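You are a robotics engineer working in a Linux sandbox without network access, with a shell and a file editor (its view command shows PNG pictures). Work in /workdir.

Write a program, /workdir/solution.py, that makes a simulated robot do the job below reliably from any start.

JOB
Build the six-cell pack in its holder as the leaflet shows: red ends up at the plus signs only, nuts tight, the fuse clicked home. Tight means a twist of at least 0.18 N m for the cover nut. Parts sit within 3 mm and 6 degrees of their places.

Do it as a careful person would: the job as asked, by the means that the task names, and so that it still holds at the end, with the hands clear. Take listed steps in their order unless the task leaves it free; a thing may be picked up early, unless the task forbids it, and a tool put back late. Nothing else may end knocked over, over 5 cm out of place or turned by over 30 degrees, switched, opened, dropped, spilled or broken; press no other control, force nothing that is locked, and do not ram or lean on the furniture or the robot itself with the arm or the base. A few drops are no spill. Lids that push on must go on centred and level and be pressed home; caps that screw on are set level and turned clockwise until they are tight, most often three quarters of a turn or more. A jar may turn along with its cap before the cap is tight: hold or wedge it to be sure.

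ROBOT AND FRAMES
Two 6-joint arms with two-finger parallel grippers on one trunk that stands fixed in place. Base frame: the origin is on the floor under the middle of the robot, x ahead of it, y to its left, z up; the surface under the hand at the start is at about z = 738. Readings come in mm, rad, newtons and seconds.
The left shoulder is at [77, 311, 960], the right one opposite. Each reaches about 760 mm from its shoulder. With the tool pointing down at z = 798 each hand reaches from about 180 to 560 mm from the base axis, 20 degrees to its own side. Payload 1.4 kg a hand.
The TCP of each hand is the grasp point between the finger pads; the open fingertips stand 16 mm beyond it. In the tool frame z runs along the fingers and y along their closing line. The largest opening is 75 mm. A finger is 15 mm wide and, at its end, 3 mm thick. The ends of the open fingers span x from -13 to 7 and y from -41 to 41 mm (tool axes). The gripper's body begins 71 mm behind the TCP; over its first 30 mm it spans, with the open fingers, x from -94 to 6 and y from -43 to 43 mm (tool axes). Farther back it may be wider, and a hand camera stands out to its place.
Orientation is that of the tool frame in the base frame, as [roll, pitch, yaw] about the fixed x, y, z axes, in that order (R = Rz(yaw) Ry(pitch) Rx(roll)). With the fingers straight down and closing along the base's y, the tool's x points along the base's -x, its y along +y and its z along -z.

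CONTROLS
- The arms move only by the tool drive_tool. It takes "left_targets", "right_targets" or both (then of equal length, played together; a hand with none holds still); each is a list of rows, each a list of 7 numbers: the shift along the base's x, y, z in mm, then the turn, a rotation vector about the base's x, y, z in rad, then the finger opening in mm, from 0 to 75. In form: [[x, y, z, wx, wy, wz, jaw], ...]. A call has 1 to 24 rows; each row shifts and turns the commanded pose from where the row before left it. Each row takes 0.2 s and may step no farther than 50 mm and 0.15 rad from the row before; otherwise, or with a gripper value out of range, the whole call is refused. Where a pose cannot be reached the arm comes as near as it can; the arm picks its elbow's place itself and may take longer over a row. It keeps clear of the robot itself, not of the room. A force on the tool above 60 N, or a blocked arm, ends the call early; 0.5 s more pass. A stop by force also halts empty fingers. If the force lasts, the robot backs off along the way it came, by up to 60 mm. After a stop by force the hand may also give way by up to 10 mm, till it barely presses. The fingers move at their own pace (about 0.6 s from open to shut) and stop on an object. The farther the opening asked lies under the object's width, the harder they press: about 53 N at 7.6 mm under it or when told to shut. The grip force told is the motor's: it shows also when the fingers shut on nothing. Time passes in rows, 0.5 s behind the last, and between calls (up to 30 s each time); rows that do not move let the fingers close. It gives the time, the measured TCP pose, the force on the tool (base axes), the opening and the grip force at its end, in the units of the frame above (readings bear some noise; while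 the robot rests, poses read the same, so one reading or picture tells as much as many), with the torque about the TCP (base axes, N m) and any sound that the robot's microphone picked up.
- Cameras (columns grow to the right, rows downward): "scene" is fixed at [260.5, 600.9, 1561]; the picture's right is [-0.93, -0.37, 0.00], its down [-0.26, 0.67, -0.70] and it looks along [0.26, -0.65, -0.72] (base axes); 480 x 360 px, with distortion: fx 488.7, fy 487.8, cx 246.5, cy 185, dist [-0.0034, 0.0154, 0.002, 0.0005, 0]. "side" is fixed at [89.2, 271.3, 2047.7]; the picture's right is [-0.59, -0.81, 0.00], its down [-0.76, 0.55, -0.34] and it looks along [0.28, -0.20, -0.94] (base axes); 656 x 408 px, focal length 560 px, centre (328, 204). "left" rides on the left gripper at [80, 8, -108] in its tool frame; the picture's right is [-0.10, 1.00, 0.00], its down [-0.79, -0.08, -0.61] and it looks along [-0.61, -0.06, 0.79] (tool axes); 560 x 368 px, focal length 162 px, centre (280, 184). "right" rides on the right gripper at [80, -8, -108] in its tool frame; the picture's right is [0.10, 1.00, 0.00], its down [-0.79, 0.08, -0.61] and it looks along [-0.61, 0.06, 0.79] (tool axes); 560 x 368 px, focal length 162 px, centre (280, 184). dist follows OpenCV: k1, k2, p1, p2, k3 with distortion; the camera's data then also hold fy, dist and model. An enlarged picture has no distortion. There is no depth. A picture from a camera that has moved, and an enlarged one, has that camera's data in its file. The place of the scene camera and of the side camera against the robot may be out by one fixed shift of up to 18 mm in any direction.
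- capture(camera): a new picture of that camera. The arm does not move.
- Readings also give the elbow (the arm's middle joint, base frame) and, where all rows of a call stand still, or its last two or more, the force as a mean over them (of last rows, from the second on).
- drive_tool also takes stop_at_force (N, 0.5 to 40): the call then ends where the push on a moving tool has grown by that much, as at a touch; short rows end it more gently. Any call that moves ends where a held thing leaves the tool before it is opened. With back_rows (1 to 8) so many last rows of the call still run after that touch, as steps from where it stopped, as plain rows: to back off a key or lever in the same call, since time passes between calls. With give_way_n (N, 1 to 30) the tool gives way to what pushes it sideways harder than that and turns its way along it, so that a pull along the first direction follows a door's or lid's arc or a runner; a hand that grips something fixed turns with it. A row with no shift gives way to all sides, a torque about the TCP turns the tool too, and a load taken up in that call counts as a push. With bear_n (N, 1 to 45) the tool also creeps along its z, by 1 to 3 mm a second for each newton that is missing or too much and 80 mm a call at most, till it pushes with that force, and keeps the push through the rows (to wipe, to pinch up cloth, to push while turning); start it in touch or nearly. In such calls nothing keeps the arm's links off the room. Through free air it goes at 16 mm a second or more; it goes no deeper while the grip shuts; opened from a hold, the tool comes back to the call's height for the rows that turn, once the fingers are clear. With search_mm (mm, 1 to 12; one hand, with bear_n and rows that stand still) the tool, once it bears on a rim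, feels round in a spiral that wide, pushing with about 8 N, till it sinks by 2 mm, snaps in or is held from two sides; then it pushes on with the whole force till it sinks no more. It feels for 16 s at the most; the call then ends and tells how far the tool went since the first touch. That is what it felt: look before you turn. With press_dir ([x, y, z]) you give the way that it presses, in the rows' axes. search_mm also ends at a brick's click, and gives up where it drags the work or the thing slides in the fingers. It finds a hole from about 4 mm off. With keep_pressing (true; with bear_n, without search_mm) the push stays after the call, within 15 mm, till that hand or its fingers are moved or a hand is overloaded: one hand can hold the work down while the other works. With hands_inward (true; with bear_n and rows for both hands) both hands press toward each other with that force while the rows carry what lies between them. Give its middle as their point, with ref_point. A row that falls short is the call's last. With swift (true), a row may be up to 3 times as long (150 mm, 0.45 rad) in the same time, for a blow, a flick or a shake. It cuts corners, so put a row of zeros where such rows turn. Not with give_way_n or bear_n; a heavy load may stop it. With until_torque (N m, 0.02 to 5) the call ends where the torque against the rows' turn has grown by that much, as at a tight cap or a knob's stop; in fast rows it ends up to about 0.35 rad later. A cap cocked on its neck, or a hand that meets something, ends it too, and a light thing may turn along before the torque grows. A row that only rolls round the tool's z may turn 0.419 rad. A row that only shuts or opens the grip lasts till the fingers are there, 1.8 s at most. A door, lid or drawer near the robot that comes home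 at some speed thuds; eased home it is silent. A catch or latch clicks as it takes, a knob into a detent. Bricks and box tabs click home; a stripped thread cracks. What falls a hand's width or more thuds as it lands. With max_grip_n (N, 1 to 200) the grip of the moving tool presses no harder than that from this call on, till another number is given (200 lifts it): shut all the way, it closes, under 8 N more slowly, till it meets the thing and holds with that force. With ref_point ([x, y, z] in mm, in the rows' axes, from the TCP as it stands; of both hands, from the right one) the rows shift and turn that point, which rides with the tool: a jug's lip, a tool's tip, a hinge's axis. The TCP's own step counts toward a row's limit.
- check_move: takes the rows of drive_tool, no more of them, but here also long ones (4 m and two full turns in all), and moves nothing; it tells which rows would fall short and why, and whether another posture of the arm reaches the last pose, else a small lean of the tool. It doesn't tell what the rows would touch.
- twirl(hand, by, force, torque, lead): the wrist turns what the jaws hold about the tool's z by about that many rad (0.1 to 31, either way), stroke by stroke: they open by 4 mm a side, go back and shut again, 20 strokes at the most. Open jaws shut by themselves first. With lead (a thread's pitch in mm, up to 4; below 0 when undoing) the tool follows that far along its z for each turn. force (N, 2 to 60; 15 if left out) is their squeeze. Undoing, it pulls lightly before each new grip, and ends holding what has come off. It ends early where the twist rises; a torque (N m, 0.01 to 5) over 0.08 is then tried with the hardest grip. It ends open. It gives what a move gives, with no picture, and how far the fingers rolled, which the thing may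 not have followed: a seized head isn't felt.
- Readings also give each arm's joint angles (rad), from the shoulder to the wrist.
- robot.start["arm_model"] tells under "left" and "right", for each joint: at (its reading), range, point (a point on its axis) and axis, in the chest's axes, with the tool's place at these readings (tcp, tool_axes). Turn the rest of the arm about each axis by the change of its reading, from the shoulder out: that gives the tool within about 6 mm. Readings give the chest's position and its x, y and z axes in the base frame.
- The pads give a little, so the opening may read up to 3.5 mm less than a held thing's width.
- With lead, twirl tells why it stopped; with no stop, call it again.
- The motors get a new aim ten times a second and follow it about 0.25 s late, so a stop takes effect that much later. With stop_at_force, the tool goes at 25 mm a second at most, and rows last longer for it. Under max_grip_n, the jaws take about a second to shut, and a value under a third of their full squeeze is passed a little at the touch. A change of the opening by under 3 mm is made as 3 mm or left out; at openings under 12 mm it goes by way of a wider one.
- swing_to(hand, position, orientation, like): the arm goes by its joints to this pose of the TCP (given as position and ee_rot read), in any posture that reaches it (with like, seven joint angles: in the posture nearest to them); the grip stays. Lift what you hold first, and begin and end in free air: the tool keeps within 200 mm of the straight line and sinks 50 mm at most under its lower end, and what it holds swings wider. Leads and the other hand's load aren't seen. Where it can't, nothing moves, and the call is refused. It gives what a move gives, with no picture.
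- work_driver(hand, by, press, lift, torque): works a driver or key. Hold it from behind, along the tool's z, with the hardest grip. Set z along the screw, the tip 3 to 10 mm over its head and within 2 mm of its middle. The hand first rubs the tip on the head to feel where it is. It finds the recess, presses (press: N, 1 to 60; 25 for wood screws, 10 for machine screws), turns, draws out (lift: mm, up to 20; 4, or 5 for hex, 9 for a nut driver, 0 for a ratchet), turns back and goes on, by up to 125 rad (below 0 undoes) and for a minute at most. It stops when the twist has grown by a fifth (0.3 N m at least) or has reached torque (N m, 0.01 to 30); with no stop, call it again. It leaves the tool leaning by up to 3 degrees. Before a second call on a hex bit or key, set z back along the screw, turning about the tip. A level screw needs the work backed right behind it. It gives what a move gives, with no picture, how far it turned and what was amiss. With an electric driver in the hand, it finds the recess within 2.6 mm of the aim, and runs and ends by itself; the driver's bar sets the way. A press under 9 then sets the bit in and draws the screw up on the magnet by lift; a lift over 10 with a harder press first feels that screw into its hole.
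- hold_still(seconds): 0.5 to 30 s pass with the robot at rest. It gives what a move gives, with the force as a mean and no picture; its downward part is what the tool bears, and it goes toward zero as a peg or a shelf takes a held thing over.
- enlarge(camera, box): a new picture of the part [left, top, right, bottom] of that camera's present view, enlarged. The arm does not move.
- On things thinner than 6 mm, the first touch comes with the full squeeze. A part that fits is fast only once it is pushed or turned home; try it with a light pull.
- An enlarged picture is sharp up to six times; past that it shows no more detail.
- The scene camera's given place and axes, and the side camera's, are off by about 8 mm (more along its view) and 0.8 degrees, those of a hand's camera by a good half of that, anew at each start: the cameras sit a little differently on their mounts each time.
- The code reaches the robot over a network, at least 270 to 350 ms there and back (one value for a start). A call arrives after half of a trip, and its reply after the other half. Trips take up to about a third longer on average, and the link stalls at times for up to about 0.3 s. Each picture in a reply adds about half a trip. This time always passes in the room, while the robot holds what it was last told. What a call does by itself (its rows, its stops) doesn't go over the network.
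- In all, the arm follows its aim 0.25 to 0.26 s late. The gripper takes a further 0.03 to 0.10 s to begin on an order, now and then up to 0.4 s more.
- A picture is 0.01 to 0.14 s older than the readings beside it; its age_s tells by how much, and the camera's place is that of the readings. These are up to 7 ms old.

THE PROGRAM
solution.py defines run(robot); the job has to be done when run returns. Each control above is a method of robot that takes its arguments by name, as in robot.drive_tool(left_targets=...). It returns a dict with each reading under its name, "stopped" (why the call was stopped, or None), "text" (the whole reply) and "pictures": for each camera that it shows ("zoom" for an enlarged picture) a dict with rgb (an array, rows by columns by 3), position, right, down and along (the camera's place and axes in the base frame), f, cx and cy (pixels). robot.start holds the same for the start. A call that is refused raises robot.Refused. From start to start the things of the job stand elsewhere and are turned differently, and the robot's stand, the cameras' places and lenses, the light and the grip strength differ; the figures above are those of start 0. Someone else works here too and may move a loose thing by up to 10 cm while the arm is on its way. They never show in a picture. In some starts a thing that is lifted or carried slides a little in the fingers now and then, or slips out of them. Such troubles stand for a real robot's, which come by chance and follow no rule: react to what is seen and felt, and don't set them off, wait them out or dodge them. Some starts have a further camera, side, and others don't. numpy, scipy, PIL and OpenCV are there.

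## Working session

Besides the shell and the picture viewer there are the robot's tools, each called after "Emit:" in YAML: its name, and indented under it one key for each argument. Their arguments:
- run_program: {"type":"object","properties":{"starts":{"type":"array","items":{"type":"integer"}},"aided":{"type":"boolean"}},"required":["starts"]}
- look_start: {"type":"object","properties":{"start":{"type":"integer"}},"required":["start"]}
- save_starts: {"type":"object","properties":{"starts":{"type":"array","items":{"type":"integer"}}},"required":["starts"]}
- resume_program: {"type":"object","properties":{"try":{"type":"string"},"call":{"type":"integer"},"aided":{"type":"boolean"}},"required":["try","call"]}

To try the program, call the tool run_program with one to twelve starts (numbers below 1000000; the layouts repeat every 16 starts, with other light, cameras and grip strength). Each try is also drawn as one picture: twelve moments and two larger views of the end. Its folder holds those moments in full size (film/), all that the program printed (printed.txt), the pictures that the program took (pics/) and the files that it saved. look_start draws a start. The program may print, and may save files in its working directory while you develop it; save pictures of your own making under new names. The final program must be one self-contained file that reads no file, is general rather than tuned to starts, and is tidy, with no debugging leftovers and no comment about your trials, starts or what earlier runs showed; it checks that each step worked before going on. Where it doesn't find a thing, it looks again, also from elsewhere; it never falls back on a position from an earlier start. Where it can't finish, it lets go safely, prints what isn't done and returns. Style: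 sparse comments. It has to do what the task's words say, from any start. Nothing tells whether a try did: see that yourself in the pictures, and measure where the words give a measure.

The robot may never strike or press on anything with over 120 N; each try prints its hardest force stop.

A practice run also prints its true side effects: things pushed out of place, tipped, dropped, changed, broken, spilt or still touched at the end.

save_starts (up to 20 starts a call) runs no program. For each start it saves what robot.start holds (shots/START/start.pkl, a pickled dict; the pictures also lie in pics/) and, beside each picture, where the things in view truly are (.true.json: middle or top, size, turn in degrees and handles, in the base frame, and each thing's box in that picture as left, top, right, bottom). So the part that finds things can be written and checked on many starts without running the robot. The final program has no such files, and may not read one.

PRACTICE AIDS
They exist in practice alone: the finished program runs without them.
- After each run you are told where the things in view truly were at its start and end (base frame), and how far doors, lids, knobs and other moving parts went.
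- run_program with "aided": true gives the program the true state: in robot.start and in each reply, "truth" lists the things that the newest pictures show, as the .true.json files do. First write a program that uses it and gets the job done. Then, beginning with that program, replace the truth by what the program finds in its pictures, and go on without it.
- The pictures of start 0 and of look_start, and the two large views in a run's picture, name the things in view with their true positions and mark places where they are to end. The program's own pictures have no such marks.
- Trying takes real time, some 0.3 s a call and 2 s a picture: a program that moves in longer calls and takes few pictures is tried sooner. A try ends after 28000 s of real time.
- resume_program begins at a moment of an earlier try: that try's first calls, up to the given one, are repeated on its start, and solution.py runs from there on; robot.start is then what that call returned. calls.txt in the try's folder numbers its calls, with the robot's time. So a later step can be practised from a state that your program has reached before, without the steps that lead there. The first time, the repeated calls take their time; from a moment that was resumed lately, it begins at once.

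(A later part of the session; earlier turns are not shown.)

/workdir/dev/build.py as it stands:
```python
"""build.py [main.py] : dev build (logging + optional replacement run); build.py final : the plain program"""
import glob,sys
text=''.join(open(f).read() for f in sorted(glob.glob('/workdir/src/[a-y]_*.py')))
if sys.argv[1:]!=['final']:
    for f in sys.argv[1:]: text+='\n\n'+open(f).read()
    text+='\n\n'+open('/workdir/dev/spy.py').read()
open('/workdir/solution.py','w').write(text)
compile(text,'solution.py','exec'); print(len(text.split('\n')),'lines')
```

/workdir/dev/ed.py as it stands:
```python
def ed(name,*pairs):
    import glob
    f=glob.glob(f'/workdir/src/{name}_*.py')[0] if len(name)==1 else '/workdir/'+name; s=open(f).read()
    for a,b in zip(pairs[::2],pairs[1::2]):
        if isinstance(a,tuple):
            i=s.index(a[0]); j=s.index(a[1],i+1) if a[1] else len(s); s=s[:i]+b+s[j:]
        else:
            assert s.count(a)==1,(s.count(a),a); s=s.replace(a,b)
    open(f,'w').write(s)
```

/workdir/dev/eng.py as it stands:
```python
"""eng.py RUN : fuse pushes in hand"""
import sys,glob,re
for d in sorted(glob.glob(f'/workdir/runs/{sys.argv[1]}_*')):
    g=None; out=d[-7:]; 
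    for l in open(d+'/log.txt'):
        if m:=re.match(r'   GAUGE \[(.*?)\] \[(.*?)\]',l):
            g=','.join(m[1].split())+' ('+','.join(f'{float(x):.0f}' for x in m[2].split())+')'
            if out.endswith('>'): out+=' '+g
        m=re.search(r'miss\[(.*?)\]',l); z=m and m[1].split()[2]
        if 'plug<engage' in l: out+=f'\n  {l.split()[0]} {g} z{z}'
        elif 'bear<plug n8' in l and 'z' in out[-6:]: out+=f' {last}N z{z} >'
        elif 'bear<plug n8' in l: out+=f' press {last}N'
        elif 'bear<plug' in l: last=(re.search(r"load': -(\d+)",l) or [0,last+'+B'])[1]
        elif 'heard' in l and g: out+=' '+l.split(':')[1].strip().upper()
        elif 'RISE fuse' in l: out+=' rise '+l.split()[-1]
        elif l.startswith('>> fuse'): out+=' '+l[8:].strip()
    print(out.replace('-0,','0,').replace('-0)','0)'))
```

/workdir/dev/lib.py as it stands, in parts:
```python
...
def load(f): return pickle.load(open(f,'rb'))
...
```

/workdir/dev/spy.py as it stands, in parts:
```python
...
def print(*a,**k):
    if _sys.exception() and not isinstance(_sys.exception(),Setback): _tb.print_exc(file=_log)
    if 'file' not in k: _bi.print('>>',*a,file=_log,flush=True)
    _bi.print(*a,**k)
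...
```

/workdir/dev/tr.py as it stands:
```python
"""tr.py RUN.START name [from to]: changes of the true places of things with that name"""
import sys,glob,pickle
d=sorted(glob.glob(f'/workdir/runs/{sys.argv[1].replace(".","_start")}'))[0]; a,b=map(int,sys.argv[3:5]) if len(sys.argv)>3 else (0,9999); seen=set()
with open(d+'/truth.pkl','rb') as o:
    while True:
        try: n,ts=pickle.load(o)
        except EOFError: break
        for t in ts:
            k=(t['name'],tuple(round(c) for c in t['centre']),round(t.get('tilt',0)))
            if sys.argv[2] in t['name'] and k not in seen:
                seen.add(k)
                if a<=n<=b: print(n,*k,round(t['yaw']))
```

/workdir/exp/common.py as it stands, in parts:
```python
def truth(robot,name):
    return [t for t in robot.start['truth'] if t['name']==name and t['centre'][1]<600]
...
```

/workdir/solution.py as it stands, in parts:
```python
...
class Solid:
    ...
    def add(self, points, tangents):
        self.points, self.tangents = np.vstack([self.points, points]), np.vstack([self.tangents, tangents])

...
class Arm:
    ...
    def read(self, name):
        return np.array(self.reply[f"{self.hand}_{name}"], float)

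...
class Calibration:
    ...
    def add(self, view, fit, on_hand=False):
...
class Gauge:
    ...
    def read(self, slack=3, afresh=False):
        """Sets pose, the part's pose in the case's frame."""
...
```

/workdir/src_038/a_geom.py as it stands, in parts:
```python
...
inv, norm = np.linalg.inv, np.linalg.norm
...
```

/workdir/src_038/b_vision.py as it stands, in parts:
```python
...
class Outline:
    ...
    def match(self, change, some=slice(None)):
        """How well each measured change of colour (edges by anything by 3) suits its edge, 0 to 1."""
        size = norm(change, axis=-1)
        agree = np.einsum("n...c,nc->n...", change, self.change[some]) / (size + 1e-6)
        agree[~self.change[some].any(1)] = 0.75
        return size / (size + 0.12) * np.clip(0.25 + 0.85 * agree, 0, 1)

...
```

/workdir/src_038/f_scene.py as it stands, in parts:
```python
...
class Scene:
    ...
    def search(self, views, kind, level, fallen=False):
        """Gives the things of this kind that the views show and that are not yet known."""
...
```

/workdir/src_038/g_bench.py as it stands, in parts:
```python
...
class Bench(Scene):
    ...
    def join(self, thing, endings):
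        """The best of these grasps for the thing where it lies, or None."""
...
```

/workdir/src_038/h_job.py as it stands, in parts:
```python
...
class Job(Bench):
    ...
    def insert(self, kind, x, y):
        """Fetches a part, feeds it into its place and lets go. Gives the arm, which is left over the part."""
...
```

```bash
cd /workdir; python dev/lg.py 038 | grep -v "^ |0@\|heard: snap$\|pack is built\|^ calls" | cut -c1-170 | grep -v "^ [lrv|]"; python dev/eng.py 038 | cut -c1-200
```

```text
== 038_start54
   277 >> contact board: the contact board is not as it was seen
   696 >> fuse: stopped in row 1 (left hand): the held thing left the tool; the commanded pose is now the measured one
   NOTE 833 heard: snap stopped in row 5 (left hand): the arm was blocked; the commanded pose is now the measured one
   NOTE 836 left hand out of reach, approached as far as the arm can: row 1 (row 1: the arm can't take that pose from this posture; s
   835 >> fuse: the left arm fell short
== 038_start59
== 038_start62
   681 >> fuse: the fuse is not as it was seen
== 038_start63
== 038_start65
   225 >> red-down cell: stopped in row 5 (left hand): the held thing left the tool; the commanded pose is now the measured one
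== 038_start66
   NOTE 685 heard: snap stopped in row 5 (left hand): the force on the tool passed its limit at 60 N (the readings are from after the
== 038_start69
== 038_start70
   171 >> red-down cell: stopped in row 5 (left hand): the held thing left the tool; the commanded pose is now the measured one
== 038_start74
== 038_start77
== 038_start79
   321 >> cover: the cover is not as it was seen
   NOTE 746 stopped in row 5 (right hand): the arm was blocked; the commanded pose is now the measured one
== 038_start82
start54 stopped in row 1 (left hand): the held thing left the tool; the commanded pose is now the measured one
  #798 0.4,-0.1,107.2 (0,0,-1) z10.2 20N z11.9 > 0.6,-0.2,107. (1,0,0)
  #809 0.6,-0.2,107. (1,0,0) z10.1 26N z6.7 > 0.9,-0.9,103.8 (-1,2,-2)
  #822 0.9,-0.9,103.8 (-1,2,-2) z6.4 SNAP STOPPED IN ROW 5 (LEFT HAND) press 29+BN the left arm fell short rise -0.3 rise 0.95
start59
  #655 -0.1,-0.4,106.2 (-1,-1,2) z6.5 SNAP press 11N rise 1.46
start62 the fuse is not as it was seen
  #744 0.3,-0.7,105.4 (-1,0,-1) z7.4 20N z4.5 > -0.7,-0.7,101.3 (0,0,2) rise 6.04 rise 4.17 SNAP press 32N rise -0.56
start63
  #677 -0.3,-1.7,107.1 (-1,0,-1) z7.9 20N z6.8 > -1.2,-2.2,102.4 (-1,1,-2) rise 6.16 rise 4.54 SNAP press 17N rise 0.69
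start65
  #768 0.5,-0.4,106.6 (0,0,0) z8.1 20N z5.2 > 0.4,-0.5,101.9 (0,-1,1) rise 5.23 rise 4.4 SNAP press 17N rise 0.74
start66
  #649 0.9,-0.9,106.6 (0,0,0) z7.9 20N z6.3 > 0.5,-0.7,102.2 (-1,0,0) rise 5.33 rise 4.99 SNAP STOPPED IN ROW 5 (LEFT HAND) press 23+BN rise 0.94
start69
  #733 -0.1,0.7,106.6 (-1,0,-1) z6.7 SNAP press 11N rise -0.31
start70
  #794 -0.8,-0.4,107.1 (0,0,0) z7.7 20N z5.7 > -0.5,-0.5,102.3 (0,-1,0) rise 5.59 rise 4.94 SNAP press 29N rise 0.16
start74
  #746 -0.,0.2,106.3 (-2,-1,1) z6.4 SNAP press 14N rise 1.21
start77
  #706 0.5,-0.9,106.5 (0,0,0) z7.7 SNAP press 11N rise 1.18
start79
  #726 -0.5,-1.7,107.6 (1,0,0) z10.7 20N z12.4 > -1.6,0.4,106.8 (2,1,0)
  #737 -1.6,0.4,106.8 (2,1,0) z10. 23+BN z-9.7 > -2.6,0.6,109.8 (2,0,0)
  #765 -1.4,-1.4,104.8 (0,0,1) z6. SNAP press 5N rise 0.23
start82
  #757 -1.4,0.6,107.1 (0,0,0) z7.2 SNAP press 14N rise 2.06
```

```bash
cd /workdir && python dev/lg.py 038.66 672 690 -v | grep -v anchor | cut -c1-150; python dev/lg.py 038.54 826 838 -v | grep -v anchor | cut -c1-150;  python dev/lg.py 038.54 688 697 | cut -c1-150; grep PICK runs/038_start54/log.txt | tail -3; python dev/tr.py 038.66 fuse 674 690 | tr '\n' ';'
```

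```text
== 038_start66
#672 l trim<press n1 [502.5 25 889.6] y-6 t20 miss[-0.4 0.9 -1.1] F[8 -6 1] M[0.05 0.08 0.03] w40.0/0 
#673 l trim<press n1 [502.5 25 889.6] y-6 t20 miss[-1.5 -0 -0.9] F[-2 1 -1] M[-0.04 -0.02 0] w40.0/0 
#674 l press<finish n7 [502.5 25 869.1] y-6 t20 miss[-0.4 -0.2 0.7] F[-1 0 1] M[0.03 0 0.01] w40.0/0 
#675 l press<finish grip 0 F[1 0 1] M[-0.07 -0.01 0] w28.1/50
#676 l plug<press n2 [502.5 25 864.1] y-6 t20 miss[-1.1 -0.6 4.3] F[-8 5 2] M[-0.02 0.01 -0.01] w28.1/50 
#677 l bear<plug n5 [502.5 25 864.1] y-6 t20 miss[-1.1 -0.3 4.3] F[1 -1 4] M[-0.04 0.04 0] w28.1/50 {'load': -2.0}
#678 l bear<plug n5 [502.5 25 864.1] y-6 t20 miss[-0.8 0.3 4] F[6 -4 8] M[0.04 0.09 -0.02] w28.1/50 {'load': -5.0}
#679 l bear<plug n5 [502.5 25 864.1] y-6 t20 miss[-1.6 0.4 3] F[3 -2 10] M[-0.02 0.06 -0.04] w28.1/50 {'load': -8.0}
#680 l bear<plug n5 [502.5 25 864.1] y-6 t20 miss[-2.4 -1 1.9] F[0 0 12] M[0.02 0.03 -0.06] w28.1/50 {'load': -11.0}
#681 l bear<plug n5 [502.5 25 864.1] y-6 t20 miss[-2.3 -0 1.4] F[-1 1 14] M[0.02 -0.02 0.02] w28.1/50 {'load': -14.0}
#682 l bear<plug n5 [502.5 25 864.1] y-6 t20 miss[-3 0.3 0.3] F[-5 3 17] M[-0.07 -0.03 0.04] w28.1/51 {'load': -17.0}
#683 l bear<plug n5 [502.5 25 864.1] y-6 t20 miss[-3.4 0.5 -0.4] F[-2 2 19] M[-0.07 -0.01 -0.03] w28.1/49 {'load': -20.0}
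#684 l bear<plug n5 [502.5 25 864.1] y-6 t20 miss[-4.6 1 -2.5] F[-2 0 21] M[0 0.01 0.01] w28.1/50 {'load': -23.0}
 NOTE 685 heard: snap stopped in row 5 (left hand): the force on the tool passed its limit at 60 N (the readings are from after the stop); the command
#685 l bear<plug n5 [502.5 25 864.1] y-6 t20 miss[-0.9 -0.3 0.2] F[4 -2 3] M[0.03 -0.06 0.01] w28.1/50 
#686 l bear<plug n8 [501.6 24.7 864.3] y-6 t19 miss[0.1 0.1 -0.2] F[3 -2 2] M[0.02 0 -0.01] w28.1/50 
#687 l press<finish grip 40 F[0 0 2] M[0.07 -0.02 0] w40.0/0
#688 l press<finish n6 [501.6 24.7 911.8] y-6 t19 miss[-2.8 4.8 -5.8] F[-11 7 -2] M[0 -0.1 0] w40.0/0 
#689 l press<finish grip 50 F[-2 3 -1] M[0 -0.02 -0.01] w50.2/0
== 038_start54
#826 l bear<plug n5 [480.6 103.8 861.6] y10 t73 miss[-4.3 -1.9 1.3] F[-3 0 12] M[0.15 -0.01 -0.19] w28.1/56 {'load': -11.0}
#827 l bear<plug n5 [480.6 103.8 861.6] y10 t73 miss[-5.3 -2.6 -0.4] F[0 -1 13] M[0.13 -0.07 -0.12] w28.1/56 {'load': -14.0}
#828 l bear<plug n5 [480.6 103.8 861.6] y10 t73 miss[-5.9 -3 -2] F[-3 0 18] M[0.18 -0.11 -0.11] w28.1/55 {'load': -17.0}
#829 l bear<plug n5 [480.6 103.8 861.6] y10 t73 miss[-8 -2.6 -5.2] F[-3 1 20] M[0.06 -0.18 -0.22] w28.1/55 {'load': -20.0}
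#830 l bear<plug n5 [480.6 103.8 861.6] y10 t73 miss[-9 -2.5 -10.3] F[-3 -1 21] M[0.01 -0.25 -0.19] w28.1/55 {'load': -23.0}
#831 l bear<plug n5 [480.6 103.8 861.6] y10 t73 miss[-9.8 -3.3 -12.2] F[0 -1 23] M[0.02 -0.29 -0.11] w28.1/55 {'load': -26.0}
#832 l bear<plug n5 [480.6 103.8 861.6] y10 t73 miss[-10.4 -4.2 -13.9] F[-3 1 27] M[-0.11 -0.39 -0.15] w28.1/55 {'load': -29.0}
 NOTE 833 heard: snap stopped in row 5 (left hand): the arm was blocked; the commanded pose is now the measured one
#833 l bear<plug n5 [480.6 103.8 861.6] y10 t73 miss[-4.1 -2.1 -0.4] F[-3 4 5] M[0.01 0.08 -0.39] w28.1/55 
#834 l bear<plug n8 [476.5 101.7 861.2] y8 t73 miss[0.6 -1 1.2] F[-5 5 4] M[0.07 0.08 -0.36] w28.1/55 
#835 l insert<step n1 [476.5 101.7 861.2] y8 t73 miss[0.6 -1 1.2] F[-5 4 5] M[0.06 0.1 -0.35] w28.1/56 
 NOTE 836 left hand out of reach, approached as far as the arm can: row 1 (row 1: the arm can't take that pose from this posture; short by 0.0 mm and 
>> fuse: the left arm fell short
#837 r cross<park n21 [250 -400 950] y-10 t-0 miss[4.9 0.5 -1.4] F[1 -1 0] M[-0.02 0.02 0.02] w74.8/0 
#838 l withdraw<recover n5 [477.3 102.6 865.4] y8 t73 miss[-3.8 -4 -19] F[1 0 2] M[0.08 0.05 -0.05] w38.1/0 
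== 038_start54
#688 l trim n1 [352.9 163.5 758.5] y-18 t16 miss[1.6 -0.3 1.4] F[-2 0 4] w41.6/0 
#689 l trim n1 [352.9 163.5 758.5] y-18 t16 miss[1 -1.2 1.2] F[1 0 5] w41.6/0 
#690 l pick n1 [352.9 163.5 755.5] y-18 t16 miss[0.9 -1.2 3.8] F[-2 1 7] w41.6/0 
#691 l pick grip 0 F[-2 0 7] w28.1/55
#692 l pick n5 [352.9 163.5 795.5] y-18 t16 miss[-5.2 3.8 -7.9] F[0 1 -3] w27.8/54 
 @693 sight_held FUSE s0.86 n163 [336.1 170.8 771.2] [90.4 0.8 72.6] moved[-1.9 -1.6 -2.1]
 @693 sight_held FUSE s0.85 n170 [336 170.8 771.3] [90.5 1 72.5] moved[-5.6 -0.4 4.2]
#694 l cross n14 [304.3 240.4 814.2] y-1 t15 miss[-3 0.5 -3] F[2 -3 1] w18.2/0 
 @695 sight_held FUSE s0.00 n0 [289 241.2 794.6] [90.5 -0.2 89.9] moved[0 0 0]
 @695 sight_held FUSE s0.07 n15 [291.6 227.6 804.6] [90.2 1.1 105.3] moved[-2.2 -13.7 16.7]
 NOTE 696 stopped in row 1 (left hand): the held thing left the tool; the commanded pose is now the measured one
#696 l set_down n6 [304.3 240.4 772.2] y-1 t15 miss[-3.1 0.6 38.7] F[1 0 1] w0.0/39 
>> fuse: stopped in row 1 (left hand): the held thing left the tool; the commanded pose is now the measured one
#697 l withdraw n5 [301.1 241 811.9] y-1 t14 miss[-0.8 -0.8 -1.1] F[-1 0 -1] w0.0/40 
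PICK nut left ease 1.53 w18 sw0 x0 from [ 508.9 -110.4  759.3] y-30 t40 to [486.2 155.7 859.1] y-69 t40
PICK fuse left ease 1.50 w29 sw0 x-0 from [355.1 166.7 760.1] y-19 t17 to [301.6 239.7 761.4] y-0 t15
PICK fuse left ease 1.45 w29 sw0 x-0 from [301.1 235.1 757.6] y-30 t-16 to [480.8 102.3 866.1] y6 t70
675 plug-in fuse (506, 25, 849) 1 84;683 plug-in fuse (506, 25, 848) 1 84;685 plug-in fuse (506, 25, 844) 1 84;687 plug-in fuse (506, 24, 844) 1 83;
```

```bash
cd /workdir && ls runs/038_start54 runs/038_start54/film | tr '\n' ' '; ls runs/038_start54/pics | tail -3; python - <<'EOF'
import cv2,glob
print(cv2.imread('/workdir/runs/038_start54/film.png').shape,[cv2.imread(f).shape for f in sorted(glob.glob('/workdir/runs/038_start54/film/*.png'))[-3:]])
EOF
```

```text
runs/038_start54: calls.txt film film.png log.txt pics printed.txt rows.pkl solution.py start.pkl state0.pkl state1.pkl state10.pkl state2.pkl state3.pkl state4.pkl state5.pkl state6.pkl state7.pkl state8.pkl state9.pkl v  runs/038_start54/film: 00_0s.png 01_53s.png 02_101s.png 03_161s.png 04_233s.png 05_362s.png 06_510s.png 07_747s.png 08_879s.png 09_1087s.png 10_1275s.png 11_1565s.png 932_zoom.png
933_zoom.json
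933_zoom.png
(1000, 1280, 3) [(400, 640, 3), (400, 640, 3), (400, 640, 3)]
```

View /workdir/runs/038_start54/film.png

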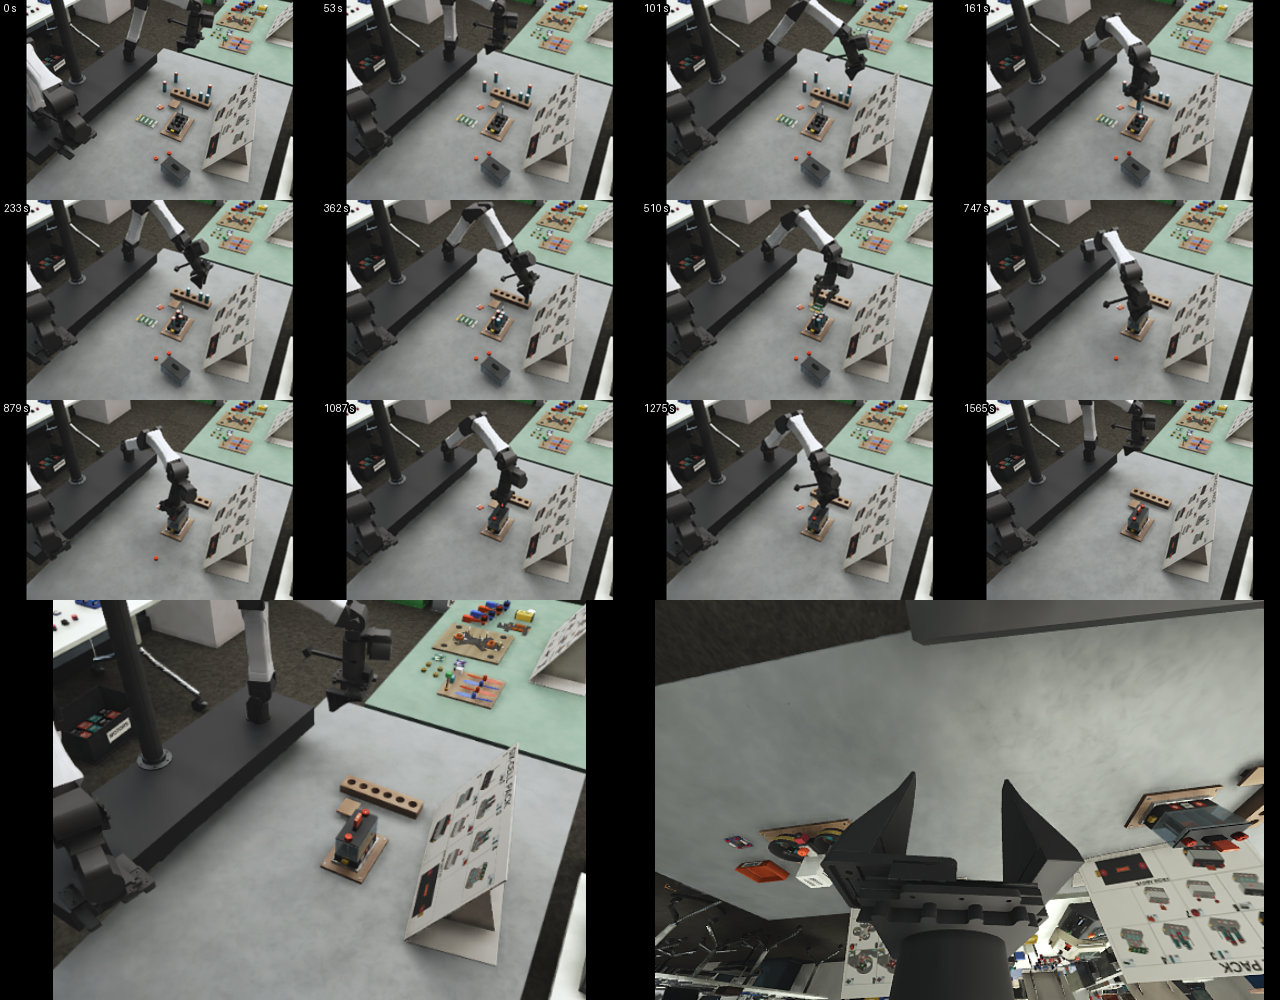

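```bash
cd /workdir && cat dev/nuts.py | head -30; python dev/nuts.py 038 | cut -c1-10,11-400 | awk '{n=length($0); print substr($0,1,10) " ... " substr($0,n>130?n-120:11)}' | head -30
```

```text
"""nuts.py RUN[.START]: per stroke Mz / stops, and measured nut heights"""
import sys,glob,re
a=sys.argv[1]
for d in sorted(glob.glob(f'/workdir/runs/{a.replace(".","_start")}'+('' if '.' in a else '_*'))):
    out=d[14:]; stop=''
    for l in open(d+'/log.txt'):
        if re.match(r'STEP [89]',l): out+='\n  '; first=True
        if 'NOTE' in l and 'torque' in l: stop='!'
        if m:=re.match(r'   RISE nut (\S+)',l): out+=f' [{float(m[1]):.1f}]'
        if 'until_torque' in l and (m:=re.search(r'#\d+ (.) .* n(\d+) .* y(\S+) t(\S+) .*M\[(.*?)\] w(\S+)/',l)):
            if first: out+=f' {m[1]} n{m[2]} y{m[3]} t{m[4]}:'; first=False
            out+=f' {100*float(m[5].split()[2]):.0f}{stop}'; stop=''
    print(out)
038_start5 ... 4
   [6.1] l ...  n23 y-96 t20: 10 6 9 10 6 [4.0] 5 6 2 10 9 [2.0] 1 6 7 7 10 [0.8] 19 -10! [0.7] -11! [0.7]
   [6.6] l ...  n23 y-84 t20: 9 7 6 6 4 [4.5] 8 5 4 11 -1 [3.0] 4 8 3 9 8 [1.6] 21 -3! -13! [1.2]
038_start5 ... 9
   [6.2] r ...  n23 y-48 t20: 8 6 6 4 1 [4.5] 6 2 9 6 5 [2.8] 5 10 9 6 7 [1.7] -5! -9! [1.4]
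   [5.6] r ...  n22 y-36 t25: 10 9 10 6 4 [3.8] 5 7 7 9 5 [2.6] 8 11 9 6 8 [1.1] 15 -7! -6! [0.9]
038_start6 ... 2
   [4.5] l ...  n18 y-84 t45: 10 6 8 1 12 [3.6] 14 14 14 7 11 [2.4] 4 0 3 7 7 [1.3] 7 3 7 8 12 [0.6] -4! -12! [0.3]
   [4.5] l ...  n21 y-83 t35: 8 8 7 7 7 [3.2] 7 6 7 8 0 [1.7] 7 2 8 5 9 [0.5] 4 [0.2] 5 [-0.0] 15 [-0.2] -9! [-0.5] -4! [-0.2]
038_start6 ... 3
   [6.1] r ...  n22 y-42 t35: 7 4 5 4 3 [4.5] 7 6 5 7 4 [2.9] 5 5 12 9 8 [1.4] 5 -10! -12! [1.1]
   [5.8] l ...  n20 y-90 t40: 9 -5 12 11 3 [4.7] 7 9 5 7 5 [2.5] 3 8 0 7 5 [1.7] 4 5 12 -10! -12! [1.1]
038_start6 ... 5
   [4.9] l ...  n18 y-84 t45: 9 4 6 7 7 [3.9] 8 9 5 8 6 [2.7] 11 7 5 7 8 [1.1] 3 4 10 8 [0.6] 12 0! [0.4] -7! [0.6]
   [5.3] l ...  n21 y-84 t30: 6 9 8 5 7 [4.0] 5 4 7 7 3 [2.5] 6 6 7 10 4 [1.1] 9 15 -1! -4! [0.7]
038_start6 ... 6
   [5.2] r ...  n23 y-35 t30: 4 3 6 10 6 [3.5] 7 14 8 3 7 [2.4] 6 6 4 4 7 [1.3] -1! -16! [0.9]
   [5.5] l ...  n23 y-96 t20: 3 7 2 1 15 [4.0] 4 7 6 8 3 [2.4] 9 10 6 3 6 [0.9] 3! -8! [0.8]
038_start6 ... 9
   [5.0] r ...  n20 y-24 t35: 9 4 8 8 7 [3.5] 5 7 8 5 2 [2.2] 5 5 3 6 9 [1.1] 5 7 9 -1! [0.8] -1! [0.8]
   [4.7] l ...  n23 y-96 t20: 7 2 9 10 5 [3.2] 3 4 2 4 7 [1.7] 1 3 3 4 11 [0.7] 28 -8! [-0.1] -8! [-0.0]
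038_start7 ... 0
   [5.3] l ...  n23 y-96 t20: 2 6 7 4 7 [3.5] 4 6 7 8 6 [2.1] 7 4 4 5 5 [0.5] 10 [0.5] 1! [0.7] 2! [0.6]
   [5.5] l ...  n23 y-84 t20: 9 6 8 7 6 [3.8] 7 3 1 5 3 [2.4] 4 4 2 0 4 [1.3] 22 -7! 7! [0.9]
038_start7 ... 4
   [5.3] l ...  n22 y-96 t40: 9 8 3 7 9 [3.5] 10 7 5 5 4 [2.2] -1 10 4 7 4 [0.7] 14 -8! [0.5] -14! [0.5]
   [5.5] l ...  n23 y-91 t20: 5 6 4 3 7 [3.9] 8 4 2 3 3 [2.5] 5 4 -3 3 7 [0.3] -5! [0.8] -14! [0.7]
038_start7 ... 7
   [5.2] l ...  n21 y-97 t30: 5 3 5 6 2 [3.6] 3 9 3 6 8 [1.8] 6 6 8 6 4 [1.2] 6 7 -4! -7! [0.4]
   [5.7] l ...  n23 y-90 t20: 6 6 12 8 4 [4.0] 5 3 2 6 10 [2.3] 9 -2 0 5 9 [1.0] -9! -9! [0.8]
```

```bash
cd /workdir && cat > dev/nutyaw.py <<'EOF'
"""nutyaw.py RUN: true turn of each nut in its last strokes, and afterwards"""
import sys,glob,re,pickle,os
import numpy as np
for d in sorted(glob.glob(f'/workdir/runs/{sys.argv[1]}_*')):
    if not os.path.exists(d+'/truth.pkl'): continue
    tr={}
    with open(d+'/truth.pkl','rb') as o:
        while True:
            try: n,t=pickle.load(o); tr[n]=[x for x in t if x['name']=='cover nut']
            except EOFError: break
    groups=[]; stop=''
    for l in open(d+'/log.txt'):
        if re.match(r'STEP [89]',l): groups.append([])
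        if 'NOTE' in l and 'torque' in l: stop='!'
        if 'until_torque' in l and (m:=re.search(r'#(\d+) .*? \[(.*?)\]',l)): groups[-1].append((int(m[1]),np.array(m[2].split(),float),stop)); stop=''
    out=d[-2:]
    for g in groups:
        def yaw(n):
            for k in range(n,0,-1):
                c=[x for x in tr.get(k,[]) if np.linalg.norm(np.array(x['centre'][:2])-g[-1][1][:2])<35]
                if c: return c[0]['yaw']
        w=lambda a:(a+180)%360-180
        try: out+='  | '+' '.join(f'{w(yaw(n+2)-yaw(n-2)):.0f}{s}' for n,_,s in g[-4:])+f' later {w(yaw(max(tr))-yaw(g[-1][0]+2)):.0f}'
        except TypeError: out+=' ?'
    print(out)
EOF
python dev/nutyaw.py 038; grep -h "NOTE.*torque" runs/038_start7[47]/log.txt | cut -c1-200 | head -3
```

```text
59  | -138 -137 -114! -6! later -1  | -135 -131 -96! -5! later -1
62  | -107 -106 -51! -5! later 1  | -125 -125 -20! -8! later 0
63  | -132 -132 -80! -6! later 1  | -120 -119 -34! -5! later -1
65  | -109 -101 -31! -4! later 0  | -122 -128 -43! -9! later 0
66  | -139 -137 -117! -7! later 0  | -137 -138 -127! -4! later 0
74  | -132 -131 -70! -5! later 2  | -137 -137 -124! -5! later 0
77  | -125 -125 -51! -6! later 0  | -138 -138 -119! -5! later 0
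79  | -132 -133 -85! -3! later 1  | -120 -119 -23! -4! later 0
82  | -134 -134 -117! -10! later 3  | -135 -133 -16! -6! later 0
   NOTE 526 stopped in row 13 (left hand): the torque grew by the amount asked; the commanded pose is now the measured one
   NOTE 536 stopped in row 3 (left hand): the torque grew by the amount asked; the commanded pose is now the measured one
   NOTE 669 stopped in row 22 (left hand): the torque grew by the amount asked; the commanded pose is now the measured one
```

```bash
cd /workdir; python dev/build.py final && python - <<'EOF'
import ast,collections,re
src=open('/workdir/solution.py').read(); t=ast.parse(src)
words=collections.Counter(re.findall(r'[A-Za-z_]\w*',re.sub(r'""".*?"""|#[^\n]*','',src,flags=re.S)))
defs=set()
for n in ast.walk(t):
    if isinstance(n,(ast.FunctionDef,ast.ClassDef)): defs.add(n.name)
    if isinstance(n,ast.Name) and isinstance(n.ctx,ast.Store): defs.add(n.id)
    if isinstance(n,ast.Attribute) and isinstance(n.ctx,ast.Store): defs.add(n.attr)
    if isinstance(n,ast.arg): defs.add(n.arg)
    if isinstance(n,ast.alias): defs.add(n.asname or n.name)
print('used once:',[d for d in defs if words[d]<2])
loads={n.attr for n in ast.walk(t) if isinstance(n,ast.Attribute) and isinstance(n.ctx,ast.Load)}
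print('attrs never read:',{n.attr for n in ast.walk(t) if isinstance(n,ast.Attribute) and isinstance(n.ctx,ast.Store)}-loads)
for f in ast.walk(t):
    if isinstance(f,ast.FunctionDef):
        st={n.id for n in ast.walk(f) if isinstance(n,ast.Name) and isinstance(n.ctx,ast.Store)}|{a.arg for a in ast.walk(f.args) if isinstance(a,ast.arg)}
        ld={n.id for n in ast.walk(f) if isinstance(n,ast.Name) and isinstance(n.ctx,ast.Load)}
        if st-ld-{'_','self'}: print(f.name,st-ld-{'_','self'})
print('longest',sorted(map(len,src.split('\n')))[-8:], sum(len(l)>120 for l in src.split('\n')))
print([l for l in src.split('\n') if re.search(r'open\(|truth|pickle|imwrite|start \d|print\(',l)])
EOF
grep -n "#" solution.py | grep -v -- "-----" | cut -c1-140
```

```text
1734 lines
used once: ['run', 'index']
attrs never read: {'index'}
longest [128, 129, 131, 131, 131, 136, 136, 139] 37
['                print(f"{kind.name}: {trouble}")', '        print(f"Stopping: {trouble}.")', '    print("Not done: " + ", ".join(kind.name for kind, _ in LEAFLET[done:]) if LEAFLET[done:] else "The pack is built.")']
464:# Holder and case: origin on the plate under the case's middle, x toward the yellow plug, signs at -y.
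1118:# swivel: how far askew the fingers come down, to turn the thing as they shut. then: the other hand's plan to take it over.
1426:# Heights of a part's origin over the plate: where it is clear of all, where it enters, where it may be let go
1427:# if it sticks, where it is let go. play: how far off it may be as it enters. ends: how far from its middle it
1428:# enters. push: the most that it is urged with (N).
1436:# To press with shut fingers, and with a grip: their opening, the point of the tool that comes to the part's top,
1437:# the yaws that will do, and the greatest force.
```

```bash
cd /workdir && python - <<'EOF'
import sys; sys.path.insert(0,'/workdir/dev')
from ed import ed
ed('b','self.index, self.points, self.uv, self.normal = keep, points[keep], uv[keep], normal','self.points, self.uv, self.normal = points[keep], uv[keep], normal')
EOF
cat > dev/wrap.py <<'EOF'
"""wraps lines over 120 columns at a shallow comma/keyword inside brackets; the AST must stay the same"""
import ast,glob,io,tokenize
LIM=120
for f in sorted(glob.glob('/workdir/src/[a-y]_*.py')):
    src=open(f).read(); before=ast.dump(ast.parse(src)); skip=set()
    while True:
        L=src.split('\n'); i=next((i for i,l in enumerate(L) if len(l)>LIM and l not in skip),None)
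        if i is None: break
        stack=[]; cands=[]
        for t in tokenize.generate_tokens(io.StringIO(src).readline):
            if t.start[0]>i+1: break
            if t.type==tokenize.OP and t.string in '([{': stack.append(t.end[1])
            elif t.type==tokenize.OP and t.string in ')]}': stack.pop()
            elif t.start[0]==i+1 and stack:
                if t.string==',': cands.append((len(stack),0,t.end[1],stack[-1]))
                elif t.string in('for','if','and','or'): cands.append((len(stack),-1,t.start[1]-1,stack[-1]))
        first=len(L[i])-len(L[i].lstrip())
        ok=[c for c in cands if first+12<c[2]<=LIM and c[3]+len(L[i])-c[2]-1<=LIM]
        if not ok: skip.add(L[i]); print('LEFT',f[-12:],L[i]); continue
        d,k,col,ind=min(ok,key=lambda c:(c[0],c[1],-c[2]))
        L[i:i+1]=[L[i][:col],' '*ind+L[i][col+1:]]; src='\n'.join(L); print(L[i][-70:].rjust(len(L[i])));print(L[i+1])
    assert ast.dump(ast.parse(src))==before
    open('/tmp/w_'+f.split('/')[-1],'w').write(src)
EOF
python dev/wrap.py | grep LEFT | cut -c19-; echo; python dev/wrap.py | grep -v LEFT | sed 's/^ *//' | paste - - | cut -c35-140
```

```text
        """Pushes down at a point, harder and harder, until something snaps or the tool has gone farther than it should."""
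    """cues: the colour it is noticed by, and those to try if it has fallen. faces: how it may rest, the likeliest first.
    turns: the yaws that leave it looking the same. grips: (closing axis, middle, width) in its own frame. weight: in newtons.
    return 0.3 + min(1.0, marks.min()) + 0.05 * np.minimum(marks, 1).sum() - 0.08 * (abs(q[4] - np.pi / 2) + abs(T[2, 0] + 0.4))
        """(pixel, radius in mm, height of what it lies on) for each patch of this colour that no known thing explains."""
# swivel: how far askew the fingers come down, to turn the thing as they shut. then: the other hand's plan to take it over.
        """Every grasp with which an arm can hold the thing at one of the goals. Square ones at its middle count most."""
        """The same and, as the board is long enough for two hands, the grasps that hold it out for the other to take."""

].mean(1, keepdims=True)	for c in (tone(colour), view.sample(view.shades, uv[None])[0]))
-5.75), (7.6, 1, 11.5), "metal", 1)	for s in BOTH]
(36 * i - 90, 0, 12, 26, "brass", 2)	for i in range(6)]
e(camera=self.hand,	box=np.rint(frame).astype(int).tolist())["pictures"]["zoom"])
s[i], s.corners[j],	int(norm(s.corners[i] - s.corners[j]) / step) + 2))
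, [resting(0), resting(CELL_R, 90)],	24,
[resting(0), resting(8.6, 90)], 24,	[(EX, (0, 0, 8), 18)])
[slab((-55, -29, 0), (55, 29, COVER_H)), slab((-16.4, -5, 0), (16.4, 5, COVER_H + SOCKET_H))],
R,	[slab((-80, -55, -PLATE), (80, 55, 1)), slab((-60.5, -35.6, 0), (60.5, 35.6, 9.2))])
ab((-55, -30, 0), (64, 30, DECK)), *(prism(POST * s, 0, 2.4, DECK, POST_TOP) for s in BOTH)])
E_BLOCK,	[slab((-28, -23, 0), (28, 23, 7)), slab((-18.4, -7.2, 7), (18.4, 7.2, 18.5))],
 (tips - 0.5) / 7, (rest - 4) / 16,	(0.15 - T[2, 2]) / 0.65])
t)	for t in self.rest(thing)) or (thing.middle[:2] != np.clip(thing.middle[:2], *AREA)).any():
, 22, 0), (0, -22, 0)])[:5 if fallen	and not kind.small else 1]
 in group	for trial in self.trials(views, view, kind, fallen, *patch)),
0], t) for t in bodies),	key=lambda found: found[0].count * found[0].score)
], PACK.shape, pack.T, spread(10, 3), self.scenery(view, pack.middle)))
, (20, 140, 80, 35), (130, 150, -50,	5), (30, 150, -35, 40):
rad(yaw * side) * (1 - more / 300),	rad(tilt))
asp, goal=plan.goal @ kind.turns[1])	for plan in takings]
4 if kind is PLUG_FUSE else 0.5, 0.1	if len(thing.alike) > 1 else 0.5 * slack, thing.fallen)
h[:3, 1], EZ)[:2 - thing.kind.round]	for a in range(-24, 25, 8)]
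- apply(thing.T @ G, TIP_CORNERS)[:,	2].min())
 -1), (MINUS, -1, 1), (MINUS, 1, 1),	(MINUS, 0, -1))]
, [guess],	spread(reach, (reach, reach, 0.1 if part.kind.round else reach)),
, seat + self.case.T[2, 3]),	heading(thing.T[:3, 0])), WAYS[kind].enough - seat
goal, 4,	wrench(-EZ * way.push * stalls / 3, part.T[:3, 3] - arm.T[:3, 3]))
 self.ease(part, arm, push.jaw,	touching(square + yaw, tilt))) - tilt - 0.2 * abs(yaw),
* EZ)] * len(path), until_torque=0.3	if idle < 7 else 0.21)
```

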